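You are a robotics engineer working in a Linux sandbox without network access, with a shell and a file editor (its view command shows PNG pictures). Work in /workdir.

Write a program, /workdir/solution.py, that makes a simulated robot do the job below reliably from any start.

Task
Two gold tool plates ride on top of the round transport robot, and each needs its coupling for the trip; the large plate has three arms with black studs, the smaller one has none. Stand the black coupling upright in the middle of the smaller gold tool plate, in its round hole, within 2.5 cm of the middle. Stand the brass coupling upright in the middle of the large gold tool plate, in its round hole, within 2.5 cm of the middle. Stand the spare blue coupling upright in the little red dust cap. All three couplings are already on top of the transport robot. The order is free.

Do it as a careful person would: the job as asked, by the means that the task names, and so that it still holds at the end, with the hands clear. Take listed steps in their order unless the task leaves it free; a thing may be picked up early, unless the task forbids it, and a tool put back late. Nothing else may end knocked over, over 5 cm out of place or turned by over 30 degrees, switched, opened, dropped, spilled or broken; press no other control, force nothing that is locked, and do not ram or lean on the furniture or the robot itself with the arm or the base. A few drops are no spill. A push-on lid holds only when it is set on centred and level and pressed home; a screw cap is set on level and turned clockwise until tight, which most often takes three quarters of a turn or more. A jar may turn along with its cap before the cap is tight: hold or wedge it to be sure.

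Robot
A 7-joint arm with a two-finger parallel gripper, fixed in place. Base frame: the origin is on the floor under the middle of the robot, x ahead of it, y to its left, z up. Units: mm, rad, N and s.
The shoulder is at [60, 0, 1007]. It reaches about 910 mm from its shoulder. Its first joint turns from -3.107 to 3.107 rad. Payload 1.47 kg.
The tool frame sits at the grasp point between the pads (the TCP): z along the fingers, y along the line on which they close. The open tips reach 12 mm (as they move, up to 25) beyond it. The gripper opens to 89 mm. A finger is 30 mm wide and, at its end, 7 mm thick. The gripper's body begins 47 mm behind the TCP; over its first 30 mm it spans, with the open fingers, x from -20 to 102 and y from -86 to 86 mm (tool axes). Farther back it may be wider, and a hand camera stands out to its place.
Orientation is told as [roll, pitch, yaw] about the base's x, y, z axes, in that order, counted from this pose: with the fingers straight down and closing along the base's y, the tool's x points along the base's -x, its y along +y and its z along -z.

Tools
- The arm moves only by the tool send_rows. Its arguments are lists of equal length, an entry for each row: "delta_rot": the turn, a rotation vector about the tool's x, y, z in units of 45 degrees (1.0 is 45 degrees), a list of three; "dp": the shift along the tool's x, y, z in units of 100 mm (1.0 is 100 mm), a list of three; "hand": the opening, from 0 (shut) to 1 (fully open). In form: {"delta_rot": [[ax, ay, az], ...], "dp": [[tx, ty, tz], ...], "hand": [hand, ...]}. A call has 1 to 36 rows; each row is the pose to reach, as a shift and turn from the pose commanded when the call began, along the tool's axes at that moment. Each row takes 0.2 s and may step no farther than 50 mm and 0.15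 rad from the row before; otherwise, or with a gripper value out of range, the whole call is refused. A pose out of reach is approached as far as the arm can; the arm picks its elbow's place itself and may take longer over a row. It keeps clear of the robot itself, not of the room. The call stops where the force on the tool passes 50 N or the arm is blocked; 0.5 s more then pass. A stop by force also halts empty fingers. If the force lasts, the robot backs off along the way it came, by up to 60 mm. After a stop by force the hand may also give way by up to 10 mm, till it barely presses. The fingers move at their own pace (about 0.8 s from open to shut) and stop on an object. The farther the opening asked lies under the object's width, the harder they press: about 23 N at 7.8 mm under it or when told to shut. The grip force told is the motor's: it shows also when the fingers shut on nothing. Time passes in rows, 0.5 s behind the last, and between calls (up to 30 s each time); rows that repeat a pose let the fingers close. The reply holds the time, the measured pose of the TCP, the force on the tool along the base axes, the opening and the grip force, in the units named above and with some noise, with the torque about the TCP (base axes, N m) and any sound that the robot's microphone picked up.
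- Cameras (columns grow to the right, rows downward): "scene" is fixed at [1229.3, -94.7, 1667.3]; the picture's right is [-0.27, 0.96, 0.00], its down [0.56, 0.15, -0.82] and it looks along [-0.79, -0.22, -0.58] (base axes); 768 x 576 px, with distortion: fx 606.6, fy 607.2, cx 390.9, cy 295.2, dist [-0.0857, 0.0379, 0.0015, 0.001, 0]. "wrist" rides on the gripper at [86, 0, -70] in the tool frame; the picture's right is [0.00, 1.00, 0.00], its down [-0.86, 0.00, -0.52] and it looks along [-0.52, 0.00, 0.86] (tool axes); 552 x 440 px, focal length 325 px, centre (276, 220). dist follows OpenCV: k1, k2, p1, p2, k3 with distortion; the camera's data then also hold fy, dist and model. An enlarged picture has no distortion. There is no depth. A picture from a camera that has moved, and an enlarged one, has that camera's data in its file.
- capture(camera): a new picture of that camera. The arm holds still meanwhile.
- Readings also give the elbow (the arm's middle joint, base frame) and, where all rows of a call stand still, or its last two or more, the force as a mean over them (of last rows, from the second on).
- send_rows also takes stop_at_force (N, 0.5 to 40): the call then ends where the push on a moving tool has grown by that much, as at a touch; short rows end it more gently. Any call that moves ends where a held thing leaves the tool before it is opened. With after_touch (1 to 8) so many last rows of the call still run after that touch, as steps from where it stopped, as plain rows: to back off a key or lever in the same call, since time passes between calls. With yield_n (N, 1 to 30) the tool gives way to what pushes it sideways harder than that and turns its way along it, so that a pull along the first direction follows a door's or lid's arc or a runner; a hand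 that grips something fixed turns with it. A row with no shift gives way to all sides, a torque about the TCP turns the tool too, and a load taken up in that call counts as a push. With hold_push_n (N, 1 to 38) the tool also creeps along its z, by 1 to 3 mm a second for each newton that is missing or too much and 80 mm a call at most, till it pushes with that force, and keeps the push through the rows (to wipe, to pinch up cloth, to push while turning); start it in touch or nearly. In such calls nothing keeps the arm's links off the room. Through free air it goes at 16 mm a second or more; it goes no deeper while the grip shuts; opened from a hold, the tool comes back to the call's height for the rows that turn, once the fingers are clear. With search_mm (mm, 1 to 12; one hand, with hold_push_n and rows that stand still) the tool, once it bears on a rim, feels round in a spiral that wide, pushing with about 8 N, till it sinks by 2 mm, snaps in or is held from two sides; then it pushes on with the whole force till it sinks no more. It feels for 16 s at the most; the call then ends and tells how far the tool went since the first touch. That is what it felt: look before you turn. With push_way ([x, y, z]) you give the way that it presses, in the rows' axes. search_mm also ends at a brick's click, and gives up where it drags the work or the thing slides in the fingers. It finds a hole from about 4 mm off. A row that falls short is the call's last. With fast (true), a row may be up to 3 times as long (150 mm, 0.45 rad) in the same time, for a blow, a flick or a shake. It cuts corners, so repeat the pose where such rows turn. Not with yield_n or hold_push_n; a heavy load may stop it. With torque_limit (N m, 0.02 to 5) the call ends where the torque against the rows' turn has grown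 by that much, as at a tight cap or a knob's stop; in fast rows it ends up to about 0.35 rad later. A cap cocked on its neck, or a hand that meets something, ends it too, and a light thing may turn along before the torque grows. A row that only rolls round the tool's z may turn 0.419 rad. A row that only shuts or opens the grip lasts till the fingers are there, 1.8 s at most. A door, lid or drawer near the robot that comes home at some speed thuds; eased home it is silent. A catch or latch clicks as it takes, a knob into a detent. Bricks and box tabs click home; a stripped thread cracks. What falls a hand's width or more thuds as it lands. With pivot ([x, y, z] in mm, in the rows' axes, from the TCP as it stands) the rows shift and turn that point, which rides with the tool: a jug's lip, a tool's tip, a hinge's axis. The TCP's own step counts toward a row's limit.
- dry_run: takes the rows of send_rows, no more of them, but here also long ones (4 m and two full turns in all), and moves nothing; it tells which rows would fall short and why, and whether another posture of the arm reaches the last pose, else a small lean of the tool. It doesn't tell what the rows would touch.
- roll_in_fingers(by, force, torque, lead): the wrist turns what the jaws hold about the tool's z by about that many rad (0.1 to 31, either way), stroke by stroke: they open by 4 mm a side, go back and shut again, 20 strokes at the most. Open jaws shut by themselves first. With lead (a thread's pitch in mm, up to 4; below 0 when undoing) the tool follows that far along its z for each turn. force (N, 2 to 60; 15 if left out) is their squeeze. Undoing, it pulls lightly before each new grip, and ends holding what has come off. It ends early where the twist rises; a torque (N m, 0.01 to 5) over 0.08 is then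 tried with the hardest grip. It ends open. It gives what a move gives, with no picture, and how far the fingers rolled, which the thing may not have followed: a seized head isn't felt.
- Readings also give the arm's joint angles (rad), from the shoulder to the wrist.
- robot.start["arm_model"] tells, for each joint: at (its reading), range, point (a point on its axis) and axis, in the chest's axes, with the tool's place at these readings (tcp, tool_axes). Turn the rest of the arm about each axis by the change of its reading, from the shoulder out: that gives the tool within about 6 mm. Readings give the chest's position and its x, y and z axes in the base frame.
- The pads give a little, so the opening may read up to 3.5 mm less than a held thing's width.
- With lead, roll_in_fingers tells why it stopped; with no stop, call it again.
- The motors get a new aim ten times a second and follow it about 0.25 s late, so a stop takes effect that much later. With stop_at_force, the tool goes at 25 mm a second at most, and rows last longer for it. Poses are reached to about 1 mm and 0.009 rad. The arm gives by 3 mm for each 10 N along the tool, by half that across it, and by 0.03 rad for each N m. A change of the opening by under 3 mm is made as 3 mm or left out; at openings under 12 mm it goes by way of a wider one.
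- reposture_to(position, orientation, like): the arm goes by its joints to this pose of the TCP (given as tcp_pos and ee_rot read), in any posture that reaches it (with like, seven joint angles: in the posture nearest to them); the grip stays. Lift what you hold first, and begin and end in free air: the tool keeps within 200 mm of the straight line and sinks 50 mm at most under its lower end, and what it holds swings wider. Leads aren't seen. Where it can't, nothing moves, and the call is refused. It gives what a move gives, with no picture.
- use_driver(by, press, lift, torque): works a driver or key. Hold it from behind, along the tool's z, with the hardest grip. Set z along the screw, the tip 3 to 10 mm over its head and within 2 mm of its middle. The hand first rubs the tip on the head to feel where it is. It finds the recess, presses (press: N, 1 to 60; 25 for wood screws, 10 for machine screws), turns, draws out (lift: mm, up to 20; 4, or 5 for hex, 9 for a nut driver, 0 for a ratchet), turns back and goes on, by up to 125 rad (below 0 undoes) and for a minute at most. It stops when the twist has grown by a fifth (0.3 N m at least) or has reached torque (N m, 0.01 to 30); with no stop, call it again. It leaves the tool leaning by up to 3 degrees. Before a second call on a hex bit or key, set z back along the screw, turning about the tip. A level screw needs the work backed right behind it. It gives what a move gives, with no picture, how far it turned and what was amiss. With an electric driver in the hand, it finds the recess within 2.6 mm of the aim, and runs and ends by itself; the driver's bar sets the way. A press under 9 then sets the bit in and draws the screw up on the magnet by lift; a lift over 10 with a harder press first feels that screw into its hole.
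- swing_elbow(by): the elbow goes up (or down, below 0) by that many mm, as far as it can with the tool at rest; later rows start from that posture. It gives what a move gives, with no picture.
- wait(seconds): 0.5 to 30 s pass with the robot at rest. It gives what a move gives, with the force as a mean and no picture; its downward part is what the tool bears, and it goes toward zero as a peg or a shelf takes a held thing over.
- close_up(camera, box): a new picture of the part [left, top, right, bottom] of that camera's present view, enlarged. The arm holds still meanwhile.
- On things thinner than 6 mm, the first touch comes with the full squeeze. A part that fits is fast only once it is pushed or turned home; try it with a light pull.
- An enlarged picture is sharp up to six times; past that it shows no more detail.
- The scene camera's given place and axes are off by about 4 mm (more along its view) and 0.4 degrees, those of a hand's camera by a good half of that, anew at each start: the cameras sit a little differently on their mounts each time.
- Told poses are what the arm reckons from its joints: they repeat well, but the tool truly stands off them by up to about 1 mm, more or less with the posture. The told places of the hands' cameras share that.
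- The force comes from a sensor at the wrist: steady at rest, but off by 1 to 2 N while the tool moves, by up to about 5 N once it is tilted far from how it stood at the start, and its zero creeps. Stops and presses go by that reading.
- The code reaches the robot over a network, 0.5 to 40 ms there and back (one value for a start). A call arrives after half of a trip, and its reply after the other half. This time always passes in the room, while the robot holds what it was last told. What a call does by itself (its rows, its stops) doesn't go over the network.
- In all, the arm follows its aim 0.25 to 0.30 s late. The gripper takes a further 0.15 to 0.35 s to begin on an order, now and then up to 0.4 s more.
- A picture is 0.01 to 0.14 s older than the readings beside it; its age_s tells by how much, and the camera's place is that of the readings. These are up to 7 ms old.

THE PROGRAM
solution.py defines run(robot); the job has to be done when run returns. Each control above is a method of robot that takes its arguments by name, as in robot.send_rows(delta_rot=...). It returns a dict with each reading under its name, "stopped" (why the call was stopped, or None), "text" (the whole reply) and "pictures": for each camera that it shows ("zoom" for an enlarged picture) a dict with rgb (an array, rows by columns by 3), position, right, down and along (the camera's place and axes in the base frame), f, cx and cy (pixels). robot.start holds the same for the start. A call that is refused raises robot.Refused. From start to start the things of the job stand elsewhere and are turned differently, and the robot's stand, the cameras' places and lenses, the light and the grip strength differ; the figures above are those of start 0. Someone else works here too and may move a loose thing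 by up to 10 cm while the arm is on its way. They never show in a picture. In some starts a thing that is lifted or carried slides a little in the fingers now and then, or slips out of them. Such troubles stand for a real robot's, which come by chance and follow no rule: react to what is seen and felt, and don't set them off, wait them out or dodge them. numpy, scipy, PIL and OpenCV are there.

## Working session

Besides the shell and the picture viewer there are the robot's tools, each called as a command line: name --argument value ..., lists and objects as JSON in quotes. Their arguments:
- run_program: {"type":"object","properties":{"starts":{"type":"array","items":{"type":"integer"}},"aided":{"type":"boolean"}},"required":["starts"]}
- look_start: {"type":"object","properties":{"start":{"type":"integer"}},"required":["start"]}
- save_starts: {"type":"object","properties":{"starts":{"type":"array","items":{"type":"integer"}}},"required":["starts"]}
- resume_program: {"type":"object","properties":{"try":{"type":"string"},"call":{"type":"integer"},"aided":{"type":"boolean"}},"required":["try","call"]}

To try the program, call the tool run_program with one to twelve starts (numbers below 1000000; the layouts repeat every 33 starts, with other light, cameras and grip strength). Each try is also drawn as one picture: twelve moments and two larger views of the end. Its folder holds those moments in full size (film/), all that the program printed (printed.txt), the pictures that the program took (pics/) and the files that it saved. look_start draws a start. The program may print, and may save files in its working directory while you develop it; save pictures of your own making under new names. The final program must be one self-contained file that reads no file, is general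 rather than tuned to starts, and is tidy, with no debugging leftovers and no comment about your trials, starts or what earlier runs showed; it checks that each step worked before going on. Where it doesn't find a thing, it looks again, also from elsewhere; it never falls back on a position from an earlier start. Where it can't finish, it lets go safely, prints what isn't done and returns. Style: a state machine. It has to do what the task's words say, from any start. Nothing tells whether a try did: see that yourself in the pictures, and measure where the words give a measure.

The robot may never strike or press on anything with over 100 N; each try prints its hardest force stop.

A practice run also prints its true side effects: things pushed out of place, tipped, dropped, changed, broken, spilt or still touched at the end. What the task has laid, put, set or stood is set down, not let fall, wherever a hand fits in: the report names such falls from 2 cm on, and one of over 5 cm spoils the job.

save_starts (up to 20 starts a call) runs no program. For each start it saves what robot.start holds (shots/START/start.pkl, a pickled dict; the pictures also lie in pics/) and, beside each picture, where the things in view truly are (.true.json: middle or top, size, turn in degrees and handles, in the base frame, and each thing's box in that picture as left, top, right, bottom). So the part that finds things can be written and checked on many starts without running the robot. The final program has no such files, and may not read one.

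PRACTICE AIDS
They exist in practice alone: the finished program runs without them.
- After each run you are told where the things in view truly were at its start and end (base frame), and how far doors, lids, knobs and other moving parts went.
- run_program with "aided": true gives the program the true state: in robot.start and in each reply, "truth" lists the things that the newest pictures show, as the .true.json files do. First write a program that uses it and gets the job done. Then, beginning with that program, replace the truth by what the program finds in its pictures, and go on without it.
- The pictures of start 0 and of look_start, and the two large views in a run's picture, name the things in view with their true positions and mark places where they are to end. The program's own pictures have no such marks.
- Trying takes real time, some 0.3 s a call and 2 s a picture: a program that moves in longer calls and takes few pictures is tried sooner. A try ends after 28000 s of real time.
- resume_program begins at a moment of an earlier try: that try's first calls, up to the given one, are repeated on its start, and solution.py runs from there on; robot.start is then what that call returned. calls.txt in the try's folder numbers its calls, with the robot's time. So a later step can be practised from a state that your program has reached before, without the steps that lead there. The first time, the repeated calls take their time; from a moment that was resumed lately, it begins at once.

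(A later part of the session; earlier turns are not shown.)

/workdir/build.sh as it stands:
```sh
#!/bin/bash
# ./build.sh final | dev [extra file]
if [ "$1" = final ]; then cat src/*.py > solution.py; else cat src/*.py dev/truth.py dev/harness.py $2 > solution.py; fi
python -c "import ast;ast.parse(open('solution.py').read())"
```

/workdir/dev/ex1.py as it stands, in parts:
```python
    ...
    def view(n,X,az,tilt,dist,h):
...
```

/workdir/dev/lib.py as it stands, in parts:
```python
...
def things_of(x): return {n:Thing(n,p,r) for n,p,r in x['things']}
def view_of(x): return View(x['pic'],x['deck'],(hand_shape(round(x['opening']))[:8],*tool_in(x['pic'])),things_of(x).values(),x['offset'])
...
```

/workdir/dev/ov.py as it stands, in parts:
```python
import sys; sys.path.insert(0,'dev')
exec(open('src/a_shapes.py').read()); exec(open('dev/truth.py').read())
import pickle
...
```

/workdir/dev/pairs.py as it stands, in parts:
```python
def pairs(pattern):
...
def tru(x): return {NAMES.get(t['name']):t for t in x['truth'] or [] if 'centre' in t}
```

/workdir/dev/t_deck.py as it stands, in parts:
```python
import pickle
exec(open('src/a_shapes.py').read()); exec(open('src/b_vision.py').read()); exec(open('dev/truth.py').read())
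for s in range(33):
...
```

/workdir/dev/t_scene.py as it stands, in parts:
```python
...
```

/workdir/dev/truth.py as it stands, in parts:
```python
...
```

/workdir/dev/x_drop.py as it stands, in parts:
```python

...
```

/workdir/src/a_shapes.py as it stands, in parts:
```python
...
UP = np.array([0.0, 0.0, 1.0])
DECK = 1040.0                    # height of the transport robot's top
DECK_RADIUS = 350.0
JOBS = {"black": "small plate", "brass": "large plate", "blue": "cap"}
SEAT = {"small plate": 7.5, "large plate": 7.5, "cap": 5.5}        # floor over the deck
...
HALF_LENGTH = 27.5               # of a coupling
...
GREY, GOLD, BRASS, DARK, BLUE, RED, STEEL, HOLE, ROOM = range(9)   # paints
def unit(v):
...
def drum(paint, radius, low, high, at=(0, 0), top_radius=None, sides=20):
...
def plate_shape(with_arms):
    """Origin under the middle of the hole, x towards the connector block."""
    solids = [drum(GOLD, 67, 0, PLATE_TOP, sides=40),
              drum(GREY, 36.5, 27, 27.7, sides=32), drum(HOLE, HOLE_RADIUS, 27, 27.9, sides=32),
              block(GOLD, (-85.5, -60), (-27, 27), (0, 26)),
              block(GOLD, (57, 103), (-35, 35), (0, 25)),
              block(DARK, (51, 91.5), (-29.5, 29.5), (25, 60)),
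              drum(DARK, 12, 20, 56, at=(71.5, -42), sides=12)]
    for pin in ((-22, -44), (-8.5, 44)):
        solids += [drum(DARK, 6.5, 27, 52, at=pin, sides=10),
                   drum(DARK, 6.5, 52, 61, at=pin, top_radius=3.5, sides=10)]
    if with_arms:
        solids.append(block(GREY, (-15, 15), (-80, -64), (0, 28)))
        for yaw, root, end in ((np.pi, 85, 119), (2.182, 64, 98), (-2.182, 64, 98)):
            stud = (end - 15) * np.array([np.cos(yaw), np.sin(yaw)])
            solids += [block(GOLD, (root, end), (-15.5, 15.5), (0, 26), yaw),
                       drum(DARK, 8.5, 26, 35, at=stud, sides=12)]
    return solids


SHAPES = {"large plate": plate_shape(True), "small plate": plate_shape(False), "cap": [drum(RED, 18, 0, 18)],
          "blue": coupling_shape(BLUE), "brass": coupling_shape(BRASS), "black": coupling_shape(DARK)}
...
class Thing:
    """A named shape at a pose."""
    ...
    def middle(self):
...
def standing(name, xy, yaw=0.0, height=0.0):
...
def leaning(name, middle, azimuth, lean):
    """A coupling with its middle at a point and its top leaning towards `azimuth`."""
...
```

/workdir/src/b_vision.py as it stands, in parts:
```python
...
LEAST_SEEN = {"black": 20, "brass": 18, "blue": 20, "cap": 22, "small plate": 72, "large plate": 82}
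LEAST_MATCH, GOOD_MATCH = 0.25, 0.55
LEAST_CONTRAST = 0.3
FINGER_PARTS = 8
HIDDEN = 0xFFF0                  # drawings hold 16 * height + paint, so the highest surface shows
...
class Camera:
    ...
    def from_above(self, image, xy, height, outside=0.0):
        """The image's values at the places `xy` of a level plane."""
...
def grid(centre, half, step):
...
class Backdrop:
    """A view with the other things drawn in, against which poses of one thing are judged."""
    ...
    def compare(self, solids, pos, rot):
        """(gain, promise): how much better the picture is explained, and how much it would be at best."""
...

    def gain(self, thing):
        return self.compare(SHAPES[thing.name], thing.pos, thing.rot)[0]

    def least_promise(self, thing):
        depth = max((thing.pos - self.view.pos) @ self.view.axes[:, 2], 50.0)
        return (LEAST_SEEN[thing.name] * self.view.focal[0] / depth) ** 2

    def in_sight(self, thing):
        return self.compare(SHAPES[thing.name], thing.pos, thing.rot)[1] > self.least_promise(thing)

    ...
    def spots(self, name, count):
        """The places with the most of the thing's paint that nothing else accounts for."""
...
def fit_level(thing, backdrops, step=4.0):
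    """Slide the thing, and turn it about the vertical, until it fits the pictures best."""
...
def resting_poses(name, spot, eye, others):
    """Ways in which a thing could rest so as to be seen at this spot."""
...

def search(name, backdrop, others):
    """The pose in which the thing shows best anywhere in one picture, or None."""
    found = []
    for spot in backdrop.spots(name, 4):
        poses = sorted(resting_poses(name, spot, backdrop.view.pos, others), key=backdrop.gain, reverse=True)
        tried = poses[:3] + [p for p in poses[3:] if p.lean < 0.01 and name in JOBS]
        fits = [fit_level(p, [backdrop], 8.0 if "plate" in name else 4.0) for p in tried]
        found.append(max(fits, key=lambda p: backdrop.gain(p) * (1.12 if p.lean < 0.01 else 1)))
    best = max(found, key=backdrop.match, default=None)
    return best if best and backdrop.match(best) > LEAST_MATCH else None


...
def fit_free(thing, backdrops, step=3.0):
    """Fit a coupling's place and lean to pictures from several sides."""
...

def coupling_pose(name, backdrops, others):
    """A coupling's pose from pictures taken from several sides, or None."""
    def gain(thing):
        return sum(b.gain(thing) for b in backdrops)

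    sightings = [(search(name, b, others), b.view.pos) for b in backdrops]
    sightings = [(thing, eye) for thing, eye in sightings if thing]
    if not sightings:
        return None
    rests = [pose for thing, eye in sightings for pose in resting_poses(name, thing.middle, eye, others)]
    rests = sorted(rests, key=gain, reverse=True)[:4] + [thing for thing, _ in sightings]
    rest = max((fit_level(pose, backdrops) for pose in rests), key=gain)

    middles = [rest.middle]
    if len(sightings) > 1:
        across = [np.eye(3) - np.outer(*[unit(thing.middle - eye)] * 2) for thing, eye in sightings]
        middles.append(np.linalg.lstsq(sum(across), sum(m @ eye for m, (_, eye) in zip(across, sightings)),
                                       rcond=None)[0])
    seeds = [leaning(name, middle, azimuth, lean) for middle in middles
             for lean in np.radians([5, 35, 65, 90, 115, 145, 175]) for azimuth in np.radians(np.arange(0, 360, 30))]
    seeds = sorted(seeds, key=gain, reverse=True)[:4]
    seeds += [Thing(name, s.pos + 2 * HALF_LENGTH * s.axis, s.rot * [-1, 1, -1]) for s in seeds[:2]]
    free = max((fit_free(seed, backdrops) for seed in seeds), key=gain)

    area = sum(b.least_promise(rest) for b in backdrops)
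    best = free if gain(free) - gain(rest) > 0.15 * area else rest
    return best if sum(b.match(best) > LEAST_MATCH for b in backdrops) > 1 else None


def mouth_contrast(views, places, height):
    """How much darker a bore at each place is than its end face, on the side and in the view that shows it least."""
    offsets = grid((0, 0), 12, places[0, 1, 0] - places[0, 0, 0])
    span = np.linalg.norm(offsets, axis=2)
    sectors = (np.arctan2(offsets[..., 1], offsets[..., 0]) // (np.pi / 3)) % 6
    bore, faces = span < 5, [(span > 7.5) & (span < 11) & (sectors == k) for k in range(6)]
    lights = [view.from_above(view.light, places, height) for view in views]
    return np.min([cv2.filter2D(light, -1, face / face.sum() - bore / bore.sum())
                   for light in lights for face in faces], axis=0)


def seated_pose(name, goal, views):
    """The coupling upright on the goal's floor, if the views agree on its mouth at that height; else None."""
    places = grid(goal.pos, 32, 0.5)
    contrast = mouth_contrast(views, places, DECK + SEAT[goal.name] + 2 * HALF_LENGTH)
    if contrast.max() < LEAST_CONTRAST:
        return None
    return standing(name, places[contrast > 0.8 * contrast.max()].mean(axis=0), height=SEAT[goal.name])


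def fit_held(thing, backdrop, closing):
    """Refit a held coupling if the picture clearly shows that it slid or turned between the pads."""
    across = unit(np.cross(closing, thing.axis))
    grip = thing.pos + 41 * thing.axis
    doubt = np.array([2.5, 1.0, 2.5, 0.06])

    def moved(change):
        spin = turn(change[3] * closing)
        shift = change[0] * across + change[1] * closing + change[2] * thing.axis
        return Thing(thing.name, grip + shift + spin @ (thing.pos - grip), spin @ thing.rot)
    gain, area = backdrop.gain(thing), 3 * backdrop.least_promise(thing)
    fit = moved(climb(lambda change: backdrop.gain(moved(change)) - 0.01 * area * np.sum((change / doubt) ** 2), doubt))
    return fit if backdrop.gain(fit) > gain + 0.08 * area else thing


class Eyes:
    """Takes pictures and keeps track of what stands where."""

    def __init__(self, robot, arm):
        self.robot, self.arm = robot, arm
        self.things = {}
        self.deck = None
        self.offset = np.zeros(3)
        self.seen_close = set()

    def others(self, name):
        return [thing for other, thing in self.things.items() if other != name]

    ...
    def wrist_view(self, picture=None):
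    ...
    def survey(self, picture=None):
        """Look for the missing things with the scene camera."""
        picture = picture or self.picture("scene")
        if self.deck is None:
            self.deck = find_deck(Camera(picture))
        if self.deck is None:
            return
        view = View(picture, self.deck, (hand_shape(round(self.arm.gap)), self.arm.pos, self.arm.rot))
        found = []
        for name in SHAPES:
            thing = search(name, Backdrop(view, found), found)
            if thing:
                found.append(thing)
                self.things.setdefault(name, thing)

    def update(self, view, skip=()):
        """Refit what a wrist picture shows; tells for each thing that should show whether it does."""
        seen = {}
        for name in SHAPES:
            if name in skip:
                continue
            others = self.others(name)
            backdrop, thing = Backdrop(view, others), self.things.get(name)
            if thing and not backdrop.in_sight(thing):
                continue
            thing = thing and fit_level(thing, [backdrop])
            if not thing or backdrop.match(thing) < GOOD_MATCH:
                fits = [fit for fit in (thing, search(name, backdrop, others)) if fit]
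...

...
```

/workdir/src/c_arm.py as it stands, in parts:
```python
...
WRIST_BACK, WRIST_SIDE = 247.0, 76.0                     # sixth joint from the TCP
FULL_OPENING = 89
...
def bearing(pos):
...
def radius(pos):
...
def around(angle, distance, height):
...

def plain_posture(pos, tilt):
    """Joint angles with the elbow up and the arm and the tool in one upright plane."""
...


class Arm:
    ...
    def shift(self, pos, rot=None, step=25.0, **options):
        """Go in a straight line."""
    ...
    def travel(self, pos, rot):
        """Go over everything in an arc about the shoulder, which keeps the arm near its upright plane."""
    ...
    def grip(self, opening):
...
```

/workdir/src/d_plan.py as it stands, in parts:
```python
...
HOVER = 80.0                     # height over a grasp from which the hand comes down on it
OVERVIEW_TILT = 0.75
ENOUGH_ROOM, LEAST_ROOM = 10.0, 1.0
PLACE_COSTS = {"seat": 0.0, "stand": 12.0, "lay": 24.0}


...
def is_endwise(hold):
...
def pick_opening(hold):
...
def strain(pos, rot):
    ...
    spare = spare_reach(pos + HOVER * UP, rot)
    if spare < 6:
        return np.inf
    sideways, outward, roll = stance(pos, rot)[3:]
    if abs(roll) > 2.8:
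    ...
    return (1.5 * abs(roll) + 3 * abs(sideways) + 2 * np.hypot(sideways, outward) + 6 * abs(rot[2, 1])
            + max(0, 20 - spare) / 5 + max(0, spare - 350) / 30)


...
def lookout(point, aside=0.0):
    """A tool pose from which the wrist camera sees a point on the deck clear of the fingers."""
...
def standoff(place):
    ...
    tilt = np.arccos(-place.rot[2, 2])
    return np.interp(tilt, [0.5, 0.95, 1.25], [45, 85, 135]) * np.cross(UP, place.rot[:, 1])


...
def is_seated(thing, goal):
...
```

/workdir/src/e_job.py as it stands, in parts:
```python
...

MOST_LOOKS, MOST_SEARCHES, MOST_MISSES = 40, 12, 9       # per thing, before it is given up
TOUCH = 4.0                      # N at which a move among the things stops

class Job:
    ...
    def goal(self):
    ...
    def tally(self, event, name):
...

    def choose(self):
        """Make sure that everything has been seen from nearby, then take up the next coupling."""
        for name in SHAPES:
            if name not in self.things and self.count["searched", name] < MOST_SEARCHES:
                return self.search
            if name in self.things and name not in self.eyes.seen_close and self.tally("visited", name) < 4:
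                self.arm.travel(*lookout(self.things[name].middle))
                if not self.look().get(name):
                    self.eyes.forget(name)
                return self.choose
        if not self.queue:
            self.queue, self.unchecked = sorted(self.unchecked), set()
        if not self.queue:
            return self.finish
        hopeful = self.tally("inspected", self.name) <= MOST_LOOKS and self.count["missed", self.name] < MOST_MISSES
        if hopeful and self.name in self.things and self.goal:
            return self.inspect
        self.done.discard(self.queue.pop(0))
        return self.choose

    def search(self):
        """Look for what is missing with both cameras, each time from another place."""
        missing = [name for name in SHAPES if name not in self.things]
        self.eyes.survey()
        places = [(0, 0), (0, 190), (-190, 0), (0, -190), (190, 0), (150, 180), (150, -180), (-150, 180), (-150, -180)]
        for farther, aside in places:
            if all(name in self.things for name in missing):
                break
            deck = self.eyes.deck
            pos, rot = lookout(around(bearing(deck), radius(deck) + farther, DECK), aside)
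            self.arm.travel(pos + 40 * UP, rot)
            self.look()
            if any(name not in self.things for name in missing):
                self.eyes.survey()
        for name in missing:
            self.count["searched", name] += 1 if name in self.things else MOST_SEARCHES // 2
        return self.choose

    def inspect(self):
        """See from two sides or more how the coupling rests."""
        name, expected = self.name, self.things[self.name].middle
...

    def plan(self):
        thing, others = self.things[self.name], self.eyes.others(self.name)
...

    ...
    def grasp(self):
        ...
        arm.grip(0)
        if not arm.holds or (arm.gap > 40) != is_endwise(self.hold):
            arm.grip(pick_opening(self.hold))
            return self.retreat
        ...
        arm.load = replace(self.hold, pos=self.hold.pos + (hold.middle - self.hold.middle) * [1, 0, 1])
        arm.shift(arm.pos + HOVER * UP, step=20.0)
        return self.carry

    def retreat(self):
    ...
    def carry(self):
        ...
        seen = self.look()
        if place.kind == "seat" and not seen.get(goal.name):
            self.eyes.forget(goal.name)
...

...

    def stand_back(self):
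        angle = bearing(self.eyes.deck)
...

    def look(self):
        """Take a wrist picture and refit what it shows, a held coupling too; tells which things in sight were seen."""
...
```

View /workdir/v/a.jpg

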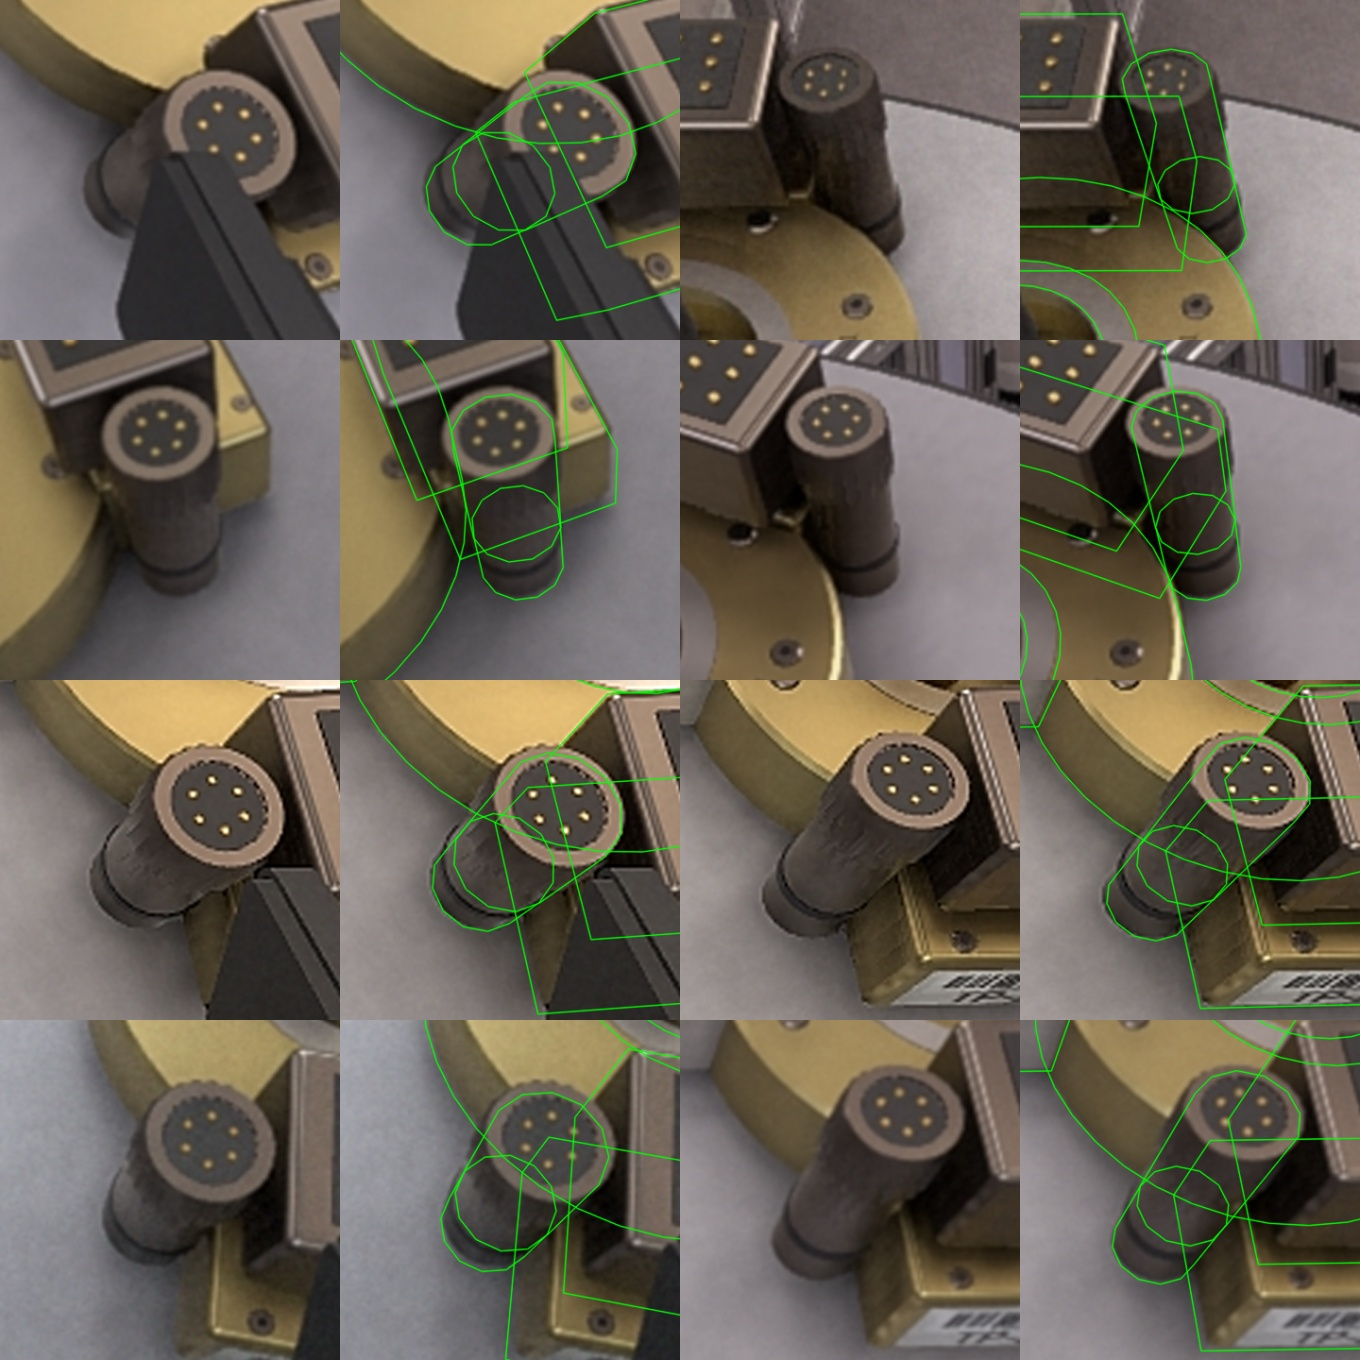

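```bash
cd /workdir && cp -r src v/src_backup_0915 && python - <<'E'
def sub(p,a,b):
    s=open(p).read(); assert s.count(a)==1,(p,a,s.count(a)); open(p,'w').write(s.replace(a,b))
sub('src/a_shapes.py',"drum(DARK, 12, 20, 56, at=(71.5, -42), sides=12)]","drum(DARK, 12, 0, 57, at=(72, -42), sides=12)]")
p='src/b_vision.py'
sub(p,"""LEAST_MATCH, GOOD_MATCH = 0.25, 0.55
""","""LEAST_MATCH, GOOD_MATCH = 0.25, 0.55
SURE_MATCH = {"black": 0.5, "brass": 0.3, "blue": 0.3}   # studs and shadows resemble the black one
""")
sub(p,'''    def gain(self, thing):
        return self.compare(SHAPES[thing.name], thing.pos, thing.rot)[0]
''','''    def gain(self, thing):
        return self.compare(SHAPES[thing.name], thing.pos, thing.rot)[0]

    def promise(self, thing):
        return self.compare(SHAPES[thing.name], thing.pos, thing.rot)[1]
''')
sub(p,"return self.compare(SHAPES[thing.name], thing.pos, thing.rot)[1] > self.least_promise(thing)","return self.promise(thing) > self.least_promise(thing)")
sub(p,'''def search(name, backdrop, others):
    """The pose in which the thing shows best anywhere in one picture, or None."""
    found = []
    for spot in backdrop.spots(name, 4):''','''def search(name, backdrop, others, refuted=()):
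    """The pose in which the thing shows best anywhere in one picture but at the refuted ones, or None."""
    refuted = [thing.middle for thing in refuted if thing.name == name]
    found = []
    for spot in backdrop.spots(name, 4 + len(refuted)):''')
sub(p,'''    best = max(found, key=backdrop.match, default=None)
''','''    found = [thing for thing in found if all(np.linalg.norm(thing.middle - place) > 25 for place in refuted)]
    best = max(found, key=backdrop.match, default=None)
''')
s=open(p).read()
i=s.index('def coupling_pose('); j=s.index('def fit_held(')
s=s[:i]+'''def mouth_contrast(views, places, height):
    """How much darker a bore at each place is than its end face, on every side and in two views at least."""
    offsets = grid((0, 0), 12, places[0, 1, 0] - places[0, 0, 0])
    span = np.linalg.norm(offsets, axis=2)
    sectors = (np.arctan2(offsets[..., 1], offsets[..., 0]) // (np.pi / 3)) % 6
    bore, faces = span < 5, [(span > 7.5) & (span < 11) & (sectors == k) for k in range(6)]
    lights = [view.from_above(view.light, places, height) for view in views]
    contrasts = [[cv2.filter2D(light, -1, face / face.sum() - bore / bore.sum()) for face in faces] for light in lights]
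    return np.sort(np.min(contrasts, axis=1), axis=0)[-2]


def under_mouth(thing, views, reach):
    """The upright coupling, moved under a mouth that the views show at the height of its top; or None."""
    places = grid(thing.pos, reach + 12, 0.5)
    contrast = mouth_contrast(views, places, thing.pos[2] + 2 * HALF_LENGTH)
    contrast[np.linalg.norm(places - thing.pos[:2], axis=2) > reach] = 0
    if contrast.max() < LEAST_CONTRAST:
        return None
    return replace(thing, pos=np.r_[places[contrast > 0.8 * contrast.max()].mean(axis=0), thing.pos[2]])


def free_pose(name, middles, backdrops):
    """The best pose of a coupling about one of these places, at any lean and either way up."""
    def gain(thing):
        return sum(b.gain(thing) for b in backdrops)

    seeds = [leaning(name, middle, azimuth, lean) for middle in middles
             for lean in np.radians([5, 35, 65, 90, 115, 145, 175]) for azimuth in np.radians(np.arange(0, 360, 30))]
    seeds = sorted(seeds, key=gain, reverse=True)[:4]
    seeds += [Thing(name, s.pos + 2 * HALF_LENGTH * s.axis, s.rot * [-1, 1, -1]) for s in seeds[:2]]
    return max((fit_free(seed, backdrops) for seed in seeds), key=gain)


def crossing(sightings):
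    """The point nearest to the lines of sight."""
    across = [np.eye(3) - np.outer(*[unit(thing.middle - eye)] * 2) for thing, eye in sightings]
    return np.linalg.lstsq(sum(across), sum(m @ eye for m, (_, eye) in zip(across, sightings)), rcond=None)[0]


def coupling_pose(name, views, others):
    """A coupling's pose from pictures taken from several sides, or None."""
    backdrops = [Backdrop(view, others) for view in views]

    def gain(thing):
        return sum(b.gain(thing) for b in backdrops)

    def shows(thing, match):
        return sum(b.match(thing) > match for b in backdrops) > 1

    sightings = [(search(name, b, others), b.view.pos) for b in backdrops]
    sightings = [(thing, eye) for thing, eye in sightings if thing]
    if not sightings:
        return None
    rests = [pose for thing, eye in sightings for pose in resting_poses(name, thing.middle, eye, others)]
    uprights = [under_mouth(pose, views, 16) for pose in rests if pose.lean < 0.01]
    upright = max((pose for pose in uprights if pose and shows(pose, LEAST_MATCH)), key=gain, default=None)
    rests = sorted(rests, key=gain, reverse=True)[:4] + [thing for thing, _ in sightings]
    rest = max((fit_level(pose, backdrops) for pose in rests), key=gain)
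    free = free_pose(name, [rest.middle] + ([crossing(sightings)] if len(sightings) > 1 else []), backdrops)

    promise = sum(b.promise(free) for b in backdrops)
    if upright and not (gain(free) > gain(upright) + 0.1 * promise and shows(free, GOOD_MATCH)):
        return upright
    best = free if gain(free) > gain(rest) + 0.06 * promise else rest
    return best if shows(best, SURE_MATCH[name]) else None


'''+s[j:]
s=s.replace('''        self.seen_close = set()

    def others''','''        self.seen_close = set()
        self.refuted = []        # poses at which a nearer look found nothing

    def others''')
s=s.replace("thing = search(name, Backdrop(view, found), found)","thing = search(name, Backdrop(view, found), found, self.refuted)")
i=s.index('            backdrop, thing = Backdrop(view, others), self.things.get(name)'); 
s=s[:i]+'''            backdrop, known = Backdrop(view, others), self.things.get(name)
            if known and not backdrop.in_sight(known):
                continue
            thing = known and fit_level(known, [backdrop])
            match = backdrop.match(thing) if thing else 0.0
            found = match < GOOD_MATCH and search(name, backdrop, others, self.refuted)
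            if found and (match < LEAST_MATCH or backdrop.gain(found) > 1.3 * backdrop.gain(thing)):
                thing = found
            seen[name] = bool(found or match > LEAST_MATCH)
            if seen[name]:
                glancing = unit(view.pos - thing.middle)[2] < 0.57
                if not (glancing and name in self.seen_close and np.linalg.norm(thing.pos - known.pos) < 12):
                    self.things[name] = thing
                self.seen_close.add(name)
        return seen

    def forget(self, name):
        self.last_place[name] = self.things.pop(name).middle
        self.seen_close.discard(name)

    def refute(self, name):
        self.refuted.append(self.things[name])
        self.forget(name)
'''
s=s.replace('''        self.refuted = []        # poses''','''        self.last_place = {}     # of the things that have gone missing
        self.refuted = []        # poses''')
open(p,'w').write(s)

p='src/d_plan.py'
sub(p,'''    if spare < 6:
        return np.inf
''','''    if spare < 6 or wrist_out(pos, rot) < LEAST_WRIST_OUT:
        return np.inf
''')
sub(p,"+ max(0, 20 - spare) / 5 + max(0, spare - 350) / 30)","+ max(0, 20 - spare) / 5 + max(0, 220 - wrist_out(pos, rot)) / 15)")
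sub(p,"    return np.interp(tilt, [0.5, 0.95, 1.25], [45, 85, 135]) * np.cross(UP, place.rot[:, 1])",
"""    wanted = np.interp(tilt, [0.5, 0.95, 1.25], [45, 85, 135])
    return np.clip(wrist_out(place.pos, place.rot) - LEAST_WRIST_OUT, 30, wanted) * np.cross(UP, place.rot[:, 1])""")
sub(p,"ENOUGH_ROOM, LEAST_ROOM = 10.0, 1.0\n","ENOUGH_ROOM, LEAST_ROOM = 10.0, 1.0\nLEAST_WRIST_OUT = 130.0          # nearer to the shoulder the elbow swings low\n")
sub('src/c_arm.py','''def plain_posture(''','''def wrist_out(pos, rot):
    """How far out from the shoulder, towards the tool, the wrist stands."""
    wrist = pos - WRIST_BACK * rot[:, 2]
    return radius(wrist) * np.cos(bearing(wrist) - bearing(pos))


def plain_posture(''')

p='src/e_job.py'
sub(p,"MOST_LOOKS, MOST_SEARCHES, MOST_MISSES = 40, 12, 9       # per thing, before it is given up\n",
"""SWEEP = [(0, 0), (0, 190), (-190, 0), (0, -190), (190, 0), (150, 180), (150, -180), (-150, 180), (-150, -180)]
MOST_LOOKS, MOST_SEARCHES, MOST_MISSES = 40, 30, 9       # per thing, before it is given up
""")
s=open(p).read()
i=s.index('    def choose(self):'); j=s.index('    def plan(self):')
s=s[:i]+'''    def choose(self):
        """Make sure that everything has been seen from nearby, then take up the next coupling."""
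        if self.missing():
            return self.search
        for name in SHAPES:
            if name in self.things and name not in self.eyes.seen_close and self.tally("visited", name) < MOST_LOOKS:
                self.arm.travel(*lookout(self.things[name].middle))
                if not self.look().get(name):
                    self.eyes.refute(name)
                return self.choose
        if not self.queue:
            self.queue, self.unchecked = sorted(self.unchecked), set()
        if not self.queue:
            return self.finish
        hopeful = self.tally("inspected", self.name) <= MOST_LOOKS and self.count["missed", self.name] < MOST_MISSES
        if hopeful and self.name in self.things and self.goal:
            return self.inspect
        self.done.discard(self.queue.pop(0))
        return self.choose

    def search(self):
        """Look for a missing thing with both cameras: where it last was, then from place to place over the deck."""
        name, deck = self.missing()[0], self.eyes.deck
        step = (self.tally("searched", name) - 1) % (len(SWEEP) + 1)
        if step == 0:
            pos, rot = lookout(self.eyes.last_place.get(name, deck))
        else:
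            farther, aside = SWEEP[step - 1]
            pos, rot = lookout(around(bearing(deck), radius(deck) + farther, DECK), aside)
        if step == len(SWEEP):
            self.eyes.refuted.clear()
        self.arm.travel(pos + 40 * UP, rot)
        self.look()
        if name not in self.things:
            self.eyes.survey()
        return self.choose

    def inspect(self):
        """See from two sides or more how the coupling rests."""
        name, expected = self.name, self.things[self.name].middle
        self.arm.opening = FULL_OPENING
        side = 1 if bearing(self.arm.pos) > bearing(expected) else -1
        views, thing = [], None
        for aside in side * np.array([90, -90, 0]):
            self.arm.travel(*lookout(expected, aside))
            views.append(self.eyes.wrist_view())
            self.eyes.update(views[-1], skip=self.set_down | {name})
            if len(views) < 2:
                continue
            seat = standing(name, self.goal.pos, height=SEAT[self.goal.name])
            thing = name in self.set_down and under_mouth(seat, views, 22)
            if thing and is_seated(thing, self.goal):
                break
            thing = coupling_pose(name, views, self.eyes.others(name))
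            if thing and name not in self.set_down:
                break
        self.done.discard(name)
        if not thing:
            self.set_down.discard(name)
            self.eyes.refute(name)
            return self.choose
        self.things[name] = thing
        self.eyes.seen_close.add(name)
        self.eyes.refuted.clear()
        self.count["searched", name] = 0
        if np.linalg.norm((thing.middle - expected)[:2]) > 50:
            return self.choose
        if name in self.set_down and is_seated(thing, self.goal):
            self.done.add(self.queue.pop(0))
            return self.choose
        self.set_down.discard(name)
        return self.plan

'''+s[j:]
s=s.replace('''    def stand_back(self):''','''    def missing(self):
        return [name for name in SHAPES if name not in self.things and self.count["searched", name] < MOST_SEARCHES]

    def stand_back(self):''')
open(p,'w').write(s)
sub(p,'''        if not arm.holds or (arm.gap > 40) != is_endwise(self.hold):
''','''        if not arm.holds or abs(arm.gap - (53 if is_endwise(self.hold) else 27)) > 7:
''')
sub(p,'''        if place.kind == "seat" and not seen.get(goal.name):''','''        if place.kind == "seat" and seen.get(goal.name) is False:''')
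E
grep -h ' gap ' runs/01[47]_*/log.txt | grep grasp | sed 's/.* gap //' | sort -n | tr '\n' ' '
```

```text
0.0 0.0 0.0 0.0 0.0 0.0 0.0 0.0 0.0 0.0 0.0 0.0 0.0 0.0 0.0 0.0 0.0 0.0 0.0 0.0 0.0 23.2 28.8 28.8 28.8 28.8 28.9 29.2 29.2 29.2 29.2 29.2 29.2 29.3 29.3 29.3 29.3 29.3 29.3 29.5 29.5 29.5 29.5 29.5 29.5 29.5 29.5 29.5 29.5 29.5 29.6 29.6 29.6 29.6 29.6 29.6 29.6 29.6 29.6 29.6 29.6 29.6 29.6 29.7 29.7 29.7 29.7 29.7 29.7 29.7 29.9 29.9 29.9 29.9 29.9 29.9 29.9 30.0 30.0 30.0 30.0 30.0 30.0 30.0 30.0 30.0 30.0 30.0 30.0 30.0 30.0 30.0 30.0 30.0 30.0 30.0 30.0 30.0 30.0 30.0 30.0 30.0 30.0 30.0 30.0 30.0 30.0 30.0 30.0 30.0 30.0 30.0 30.1 30.1 30.8 55.1 55.2 56.0 
```

```bash
cd /workdir && cat > dev/ed.py <<'E'
def sub(p,a,b):
    p={'a':'src/a_shapes.py','b':'src/b_vision.py','c':'src/c_arm.py','d':'src/d_plan.py','e':'src/e_job.py'}.get(p,p)
    s=open(p).read(); assert s.count(a)==1,(p,a,s.count(a)); open(p,'w').write(s.replace(a,b))
E
python - <<'E'
exec(open('dev/ed.py').read())
sub('e',"abs(arm.gap - (53 if is_endwise(self.hold) else 27)) > 7","abs(arm.gap - (55 if is_endwise(self.hold) else 28)) > 6")
sub('e',"""            thing = name in self.set_down and under_mouth(seat, views, 22)
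""","""            thing = (name in self.set_down or np.linalg.norm(expected - seat.middle) < 40) and under_mouth(seat, views, 22)
""")
sub('e',"""        arm.shift(arm.pos + HOVER * UP, step=20.0)
        return self.carry
""","""        if not arm.shift(arm.pos + 6 * UP, stop_at_force=2 * TOUCH) and arm.holds:
            arm.load = None
            arm.grip(pick_opening(self.hold))
            return self.retreat
        if arm.holds:
            arm.shift(self.pick.pos + HOVER * UP, step=20.0)
        return self.carry
""")
E
cat > dev/t_pose.py <<'E'
exec(open('dev/lib.py').read()); exec(open('dev/pairs.py').read())
P=sum([pairs(p) for p in sys.argv[1].split()],[]); half=int(sys.argv[2]) if len(sys.argv)>2 else None
if half is not None: P=P[half::2]
print(len(P)); R=[]; good=0
for run,i,a,b in P:
    V=[view_of(a),view_of(b)]; W=things_of(b); n=a['name']; T={**tru(a),**tru(b)}
    if n not in T: continue
    others=[w for k,w in W.items() if k!=n]; B=[Backdrop(v,others) for v in V]
    t=coupling_pose(n,V,others); c=np.array(T[n]['centre'])
    if t is None: print(run,i,n,'NONE',c,T[n]['tilt'],'in sight',[x.in_sight(leaning(n,c,0,0)) for x in B]); continue
    if np.linalg.norm(t.middle-c)>4 or abs(np.degrees(t.lean)-T[n]['tilt'])>6: print(run,i,n,'WRONG',c,(t.middle-c).round(),round(np.degrees(t.lean)),T[n]['tilt'],np.round([x.match(t) for x in B],2))
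    else: good+=1; R.append(t.middle-c)
    full=others+[t]
    for m in JOBS:
        q=coupling_pose(m,V,full)
        if q and min(np.linalg.norm(q.middle-np.array(T[j]['centre'])) for j in JOBS if j in T)>25: print(run,i,m,'PHANTOM',q.middle.round(),q.lean,[Backdrop(v,full).match(q) for v in V])
print('good',good,np.abs(R).max(0),np.std(R,0))
E
export OMP_NUM_THREADS=1; python dev/t_pose.py '017_* 014_*' 0 > v/p0.txt 2>&1 & python dev/t_pose.py '017_* 014_*' 1 > v/p1.txt 2>&1; wait; cat v/p0.txt v/p1.txt; python dev/t_plan.py up > v/p0.txt & python dev/t_scene.py "range(73)" | grep -E '!!|NONE'; wait; cat v/p0.txt
```

```text
112
017_start16 31 brass NONE [ 395. -354. 1075.] 0 in sight [np.True_, np.True_]
017_start19 5 black NONE [ 185. -336. 1067.] 0 in sight [np.False_, np.False_]
017_start19 10 black NONE [ 185. -336. 1067.] 0 in sight [np.False_, np.False_]
017_start6 18 brass PHANTOM [ 133. -821. 1104.] 0.5089293179326295 [0.30797988520651975, 0.44081818154862995]
good 109 [3.18 2.68 0.5 ] [1.06 0.77 0.34]
112
017_start16 17 brass NONE [ 395. -354. 1075.] 0 in sight [np.True_, np.True_]
017_start17 22 brass WRONG [ 753.   80. 1075.] [ 0. -0. 16.] 164 0 [0.36 0.39]
017_start19 6 black NONE [ 185. -336. 1067.] 0 in sight [np.False_, np.False_]
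017_start19 11 black NONE [ 185. -336. 1067.] 0 in sight [np.False_, np.False_]
017_start19 68 black NONE [ 185. -336. 1067.] 0 in sight [np.False_, np.False_]
014_start3 18 brass NONE [ 799.  127. 1075.] 0 in sight [np.True_, np.True_]
014_start9 21 black WRONG [ 764.  292. 1075.] [4. 3. 0.] 0 0 [0.86 0.67]
014_start9 60 black WRONG [ 764.  292. 1075.] [4. 2. 0.] 0 0 [0.69 0.86]
good 104 [3.65 2.8  0.5 ] [1.09 0.82 0.36]
27  |   9  1 m0.65 |  17  1 m0.63 |  16  0 m0.88 |  13  0 m0.78 |  17  0 m0.49 |  35 87 m0.56!! 2.0
62  |   5  0 m0.75 |   7  0 m0.76 |   4  0 m0.93 |   2  0 m0.84 |   3  0 m0.65 | 455  0 m0.27!! 2.5
0  | t45  2 seat  2 | t40  1 seat  2 | t10  0 seat  0 1.2
1  | t50  2 seat  5 | t40  1 seat  3 | t10  0 seat  0 2.1
2  | t45  2 seat  2 | t55  2 seat  6 | t10  0 seat  0 1.9
3  | t50  2 seat  3 | t40  1 seat  2 | t25  1 seat  1 1.9
4  | t45  2 seat  5 | t40  1 seat  5 | t10  0 seat  0 1.9
5  | t45  2 seat  2 | t60  4 seat  3 | t10  0 seat  0 0.9
6  | t45  2 seat  5 | t60  2 seat  3 | t20  1 seat  1 1.8
7  | t35  2 seat  1 | t50  2 seat  5 | t10  0 seat  0 1.7
8  | t30  1 seat  5 | t50  5 seat  4 | t10  0 seat  0 2.4
9  | t40  1 seat  2 | t35  1 seat  2 | t10  0 seat  0 1.2
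10  | t35  1 seat  1 | t55  2 seat  2 | t10  0 seat  0 1.1
11  | t40  1 seat  3 | t45  2 seat  5 | t10  0 seat  0 1.9
12  | t30  1 seat  3 | t35  1 seat  2 | t10  0 seat  0 1.7
13  | t55  2 seat  8 | t10  0 seat  1 | t10  0 seat  0 1.1
14  | t45  2 seat  2 | t35  1 seat  3 | t10  0 seat  0 2.8
15  | t60  2 seat  5 | t50  2 seat  2 | t10  0 seat  0 1.1
16  | t50  2 seat  7 | t10  0 seat  2 | t30  1 seat  1 2.3
17  | t45  2 seat  7 | t30  1 seat  2 | t10  0 seat  0 1.7
18  | t50  2 seat  5 | t10  0 seat  2 | t40  1 seat  1 1.3
19  | t30  1 seat  2 | t55  2 seat  5 | t15  1 seat  1 1.5
20  | t40  2 seat  2 | t45  2 seat  2 | t10  0 seat  0 0.9
21  | t60  2 seat  3 | t50  2 seat  4 | t10  0 seat  0 1.6
22  | t50  2 seat  4 | t50  2 seat  5 | t10  0 seat  0 1.5
23  | t30  1 seat  3 | t40  2 seat  4 | t10  0 seat  0 2.1
24  | t35  1 seat  2 | t10  0 seat  2 | t10  0 seat  0 2.0
25  | t40  1 seat  2 | t10  0 seat  2 | t10  0 seat  0 1.8
26  | t40  1 seat  3 | t15  1 seat  2 | t10  0 seat  0 1.7
27  | t40  1 seat  3 | t50  4 seat  6 | t10  0 seat  0 1.7
28  | t55  2 seat  4 | t30  1 seat  2 | t10  0 seat  0 1.7
29  | t35  4 seat  1 | t10  0 seat  2 | t10  0 seat  0 1.1
30  | t30  1 seat  4 | t10  0 seat  2 | t10  0 seat  0 2.4
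31  | t50  2 seat  5 | t60  2 seat  4 | t10  0 seat  0 1.5
32  | t50  2 seat  4 | t45  2 seat  4 | t10  0 seat  0 2.4
```

```bash
cd /workdir && python - <<'E'
exec(open('dev/ed.py').read())
sub('b',"""    return best if shows(best, SURE_MATCH[name]) else None
""","""    on_deck = np.linalg.norm(best.middle[:2] - views[0].deck) < DECK_RADIUS
    return best if on_deck and shows(best, SURE_MATCH[name]) else None
""")
E
./build.sh dev dev/x_drop.py
```

```text
(no output)
```

run_program --starts '[2,3,5,16,19,23]' --aided true

```text
start 2: the program ran to its end; ended at 428 s after 262 calls; force stops 0; side effects: coupling tipped; coupling was dropped, not set down; black coupling was let fall 6 cm into its place; picture: runs/018_start2/film.png
truly, at the start (base frame, mm): black coupling middle [469.0, -230.0, 1067.0], turned 39.0 degrees; tool plate middle [808.0, -199.0, 1070.0], turned 57.0 degrees; brass coupling middle [461.0, -429.0, 1067.0], turned -132.0 degrees; large tool plate middle [643.0, -577.0, 1070.0], turned 123.0 degrees; blue coupling middle [468.0, -154.0, 1067.0], turned -176.0 degrees; dust cap top [474.0, -309.0, 1044.0], turned 116.0 degrees; dust cap middle [474.0, -309.0, 1049.0], turned 116.0 degrees
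truly, at the end (base frame, mm): black coupling middle [802.0, -210.0, 1070.0], turned 137.0 degrees; tool plate middle [808.0, -199.0, 1070.0], turned 57.0 degrees; brass coupling middle [638.0, -568.0, 1075.0], turned -126.0 degrees; large tool plate middle [643.0, -577.0, 1070.0], turned 123.0 degrees; blue coupling middle [474.0, -309.0, 1073.0], turned -156.0 degrees; dust cap top [474.0, -309.0, 1044.0], turned 117.0 degrees; dust cap middle [474.0, -309.0, 1049.0], turned 117.0 degrees
truly, parts that move: transport robot stop button slides from 0 (shut) to 8 (open) mm: 0 at the start, 0 to 0 on the way, 0 at the end; transport robot power switch turns from 0 (shut) to 90 (open) degrees: 90 at the start, 90 to 90 on the way, 90 at the end; load booking button slides from 0 (shut) to 4 (open) mm: -0 at the start, -0 to -0 on the way, -0 at the end
Not done: the black coupling does not stand in the small plate.

start 3: the program ran to its end; ended at 215 s after 143 calls; force stops 0; side effects: coupling tipped; dust cap was pushed out of place; coupling was dropped, not set down; black coupling was let fall 6 cm into its place; picture: runs/018_start3/film.png
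truly, at the start (base frame, mm): black coupling middle [409.0, 317.0, 1067.0], turned 131.0 degrees; tool plate middle [680.0, 509.0, 1070.0], turned -56.0 degrees; brass coupling middle [547.0, 106.0, 1067.0], turned -11.0 degrees; large tool plate middle [800.0, 136.0, 1070.0], turned -101.0 degrees; blue coupling middle [516.0, 277.0, 1067.0], turned -44.0 degrees; dust cap top [602.0, 411.0, 1044.0], turned -24.0 degrees; dust cap middle [602.0, 411.0, 1049.0], turned -24.0 degrees
truly, at the end (base frame, mm): black coupling middle [677.0, 512.0, 1071.0], turned 161.0 degrees; tool plate middle [680.0, 509.0, 1070.0], turned -56.0 degrees; brass coupling middle [798.0, 126.0, 1075.0], turned -10.0 degrees; large tool plate middle [800.0, 136.0, 1070.0], turned -101.0 degrees; blue coupling middle [547.0, 285.0, 1073.0], turned 150.0 degrees; dust cap top [547.0, 285.0, 1044.0], turned 130.0 degrees; dust cap middle [547.0, 285.0, 1049.0], turned 130.0 degrees
truly, parts that move: transport robot stop button slides from 0 (shut) to 8 (open) mm: 0 at the start, 0 to 0 on the way, 0 at the end; transport robot power switch turns from 0 (shut) to 90 (open) degrees: 90 at the start, 90 to 90 on the way, 90 at the end
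Not done: the black coupling does not stand in the small plate.

start 5: the program ran to its end; ended at 198 s after 132 calls; force stops 0; side effects: coupling tipped; coupling tipped; black coupling was let fall 4 cm into its place; brass coupling was let fall 5 cm into its place; picture: runs/018_start5/film.png
truly, at the start (base frame, mm): black coupling middle [226.0, -554.0, 1067.0], turned 73.0 degrees; tool plate middle [545.0, -607.0, 1070.0], turned -107.0 degrees; brass coupling middle [129.0, -412.0, 1067.0], turned 45.0 degrees; large tool plate middle [279.0, -814.0, 1070.0], turned -153.0 degrees; blue coupling middle [293.0, -439.0, 1067.0], turned -91.0 degrees; dust cap top [298.0, -313.0, 1044.0], turned 45.0 degrees; dust cap middle [298.0, -313.0, 1049.0], turned 45.0 degrees
truly, at the end (base frame, mm): black coupling middle [548.0, -599.0, 1075.0], turned 103.0 degrees; tool plate middle [545.0, -607.0, 1070.0], turned -107.0 degrees; brass coupling middle [310.0, -813.0, 1082.0], turned 41.0 degrees; large tool plate middle [279.0, -814.0, 1070.0], turned -153.0 degrees; blue coupling middle [506.0, -610.0, 1082.0], turned -166.0 degrees; dust cap top [298.0, -313.0, 1044.0], turned 45.0 degrees; dust cap middle [298.0, -313.0, 1049.0], turned 45.0 degrees
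truly, parts that move: transport robot stop button slides from 0 (shut) to 8 (open) mm: 0 at the start, 0 to 0 on the way, 0 at the end; transport robot power switch turns from 0 (shut) to 90 (open) degrees: 90 at the start, 90 to 90 on the way, 90 at the end
Not done: the brass coupling does not stand in the large plate.
Not done: the blue coupling does not stand in the cap.

start 16: the program ran to its end; ended at 390 s after 246 calls; force stops 0; side effects: coupling tipped; coupling tipped; coupling was dropped, not set down; brass coupling was let fall 7 cm into its place; picture: runs/018_start16/film.png
truly, at the start (base frame, mm): black coupling middle [712.0, -284.0, 1067.0], turned 2.0 degrees; tool plate middle [542.0, -628.0, 1070.0], turned 98.0 degrees; brass coupling middle [594.0, -174.0, 1067.0], turned -177.0 degrees; large tool plate middle [386.0, -350.0, 1070.0], turned -20.0 degrees; blue coupling middle [402.0, -195.0, 1067.0], turned 173.0 degrees; dust cap top [752.0, -165.0, 1044.0], turned 85.0 degrees; transport robot power switch middle [338.0, -73.0, 835.0], turned to 90.0 degrees (shut 0.0, open 90.0); load booking button middle [287.0, -124.0, 835.0], slid to -0.0 (shut 0.0, open 4.0)
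truly, at the end (base frame, mm): black coupling middle [544.0, -636.0, 1075.0], turned -22.0 degrees; tool plate middle [542.0, -628.0, 1070.0], turned 98.0 degrees; brass coupling middle [392.0, -354.0, 1070.0], turned 114.0 degrees; large tool plate middle [386.0, -350.0, 1070.0], turned -20.0 degrees; blue coupling middle [702.0, -605.0, 1055.0], turned 8.0 degrees; dust cap top [752.0, -165.0, 1044.0], turned 85.0 degrees; dust cap middle [752.0, -165.0, 1049.0], turned 85.0 degrees
truly, parts that move: transport robot power switch turns from 0 (shut) to 90 (open) degrees: 90 at the start, 90 to 90 on the way, 90 at the end; load booking button slides from 0 (shut) to 4 (open) mm: -0 at the start, -0 to -0 on the way, -0 at the end; transport robot stop button slides from 0 (shut) to 8 (open) mm: 0 at the start, 0 to 0 on the way, 0 at the end
Not done: the brass coupling does not stand in the large plate.
Not done: the blue coupling does not stand in the cap.

start 19: the program ran to its end; ended at 457 s after 275 calls; force stops 0; side effects: coupling tipped; coupling tipped; dust cap was pushed out of place; coupling was dropped, not set down; coupling was dropped, not set down; black coupling was let fall 7 cm into its place; picture: runs/018_start19/film.png
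truly, at the start (base frame, mm): black coupling middle [271.0, -368.0, 1067.0], turned -114.0 degrees; tool plate middle [360.0, -616.0, 1070.0], turned 156.0 degrees; brass coupling middle [220.0, -439.0, 1067.0], turned -120.0 degrees; large tool plate middle [189.0, -819.0, 1070.0], turned 110.0 degrees; blue coupling middle [441.0, -501.0, 1067.0], turned 174.0 degrees; dust cap top [243.0, -314.0, 1044.0], turned 125.0 degrees; dust cap middle [243.0, -314.0, 1049.0], turned 125.0 degrees
truly, at the end (base frame, mm): black coupling middle [362.0, -618.0, 1071.0], turned -48.0 degrees; tool plate middle [360.0, -616.0, 1070.0], turned 156.0 degrees; brass coupling middle [190.0, -813.0, 1071.0], turned -159.0 degrees; large tool plate middle [189.0, -819.0, 1070.0], turned 110.0 degrees; blue coupling middle [189.0, -411.0, 1067.0], turned -178.0 degrees
truly, parts that move: transport robot stop button slides from 0 (shut) to 8 (open) mm: 0 at the start, 0 to 0 on the way, 0 at the end
Not done: the black coupling does not stand in the small plate.
Not done: the brass coupling does not stand in the large plate.
Not done: the blue coupling does not stand in the cap.

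start 23: the program ran to its end; ended at 496 s after 319 calls; force stops 0; side effects: coupling tipped; coupling tipped; coupling on the floor; coupling was dropped, not set down; black coupling was let fall 7 cm into its place; picture: runs/018_start23/film.png
truly, at the start (base frame, mm): black coupling middle [475.0, 106.0, 1067.0], turned 68.0 degrees; tool plate middle [675.0, 353.0, 1070.0], turned 46.0 degrees; brass coupling middle [392.0, 185.0, 1067.0], turned -136.0 degrees; large tool plate middle [811.0, 58.0, 1070.0], turned 42.0 degrees; blue coupling middle [521.0, 213.0, 1067.0], turned 128.0 degrees; dust cap top [472.0, 392.0, 1044.0], turned -133.0 degrees; dust cap middle [472.0, 392.0, 1049.0], turned -133.0 degrees
truly, at the end (base frame, mm): black coupling middle [663.0, 363.0, 1075.0], turned -25.0 degrees; tool plate middle [675.0, 353.0, 1070.0], turned 46.0 degrees; large tool plate middle [811.0, 58.0, 1070.0], turned 42.0 degrees; blue coupling middle [475.0, 392.0, 1073.0], turned -152.0 degrees; dust cap top [476.0, 392.0, 1044.0], turned -134.0 degrees; dust cap middle [476.0, 392.0, 1049.0], turned -134.0 degrees
truly, parts that move: transport robot stop button slides from 0 (shut) to 8 (open) mm: 0 at the start, 0 to 0 on the way, 0 at the end
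Not done: the black coupling does not stand in the small plate.
Not done: the brass coupling does not stand in the large plate.
```

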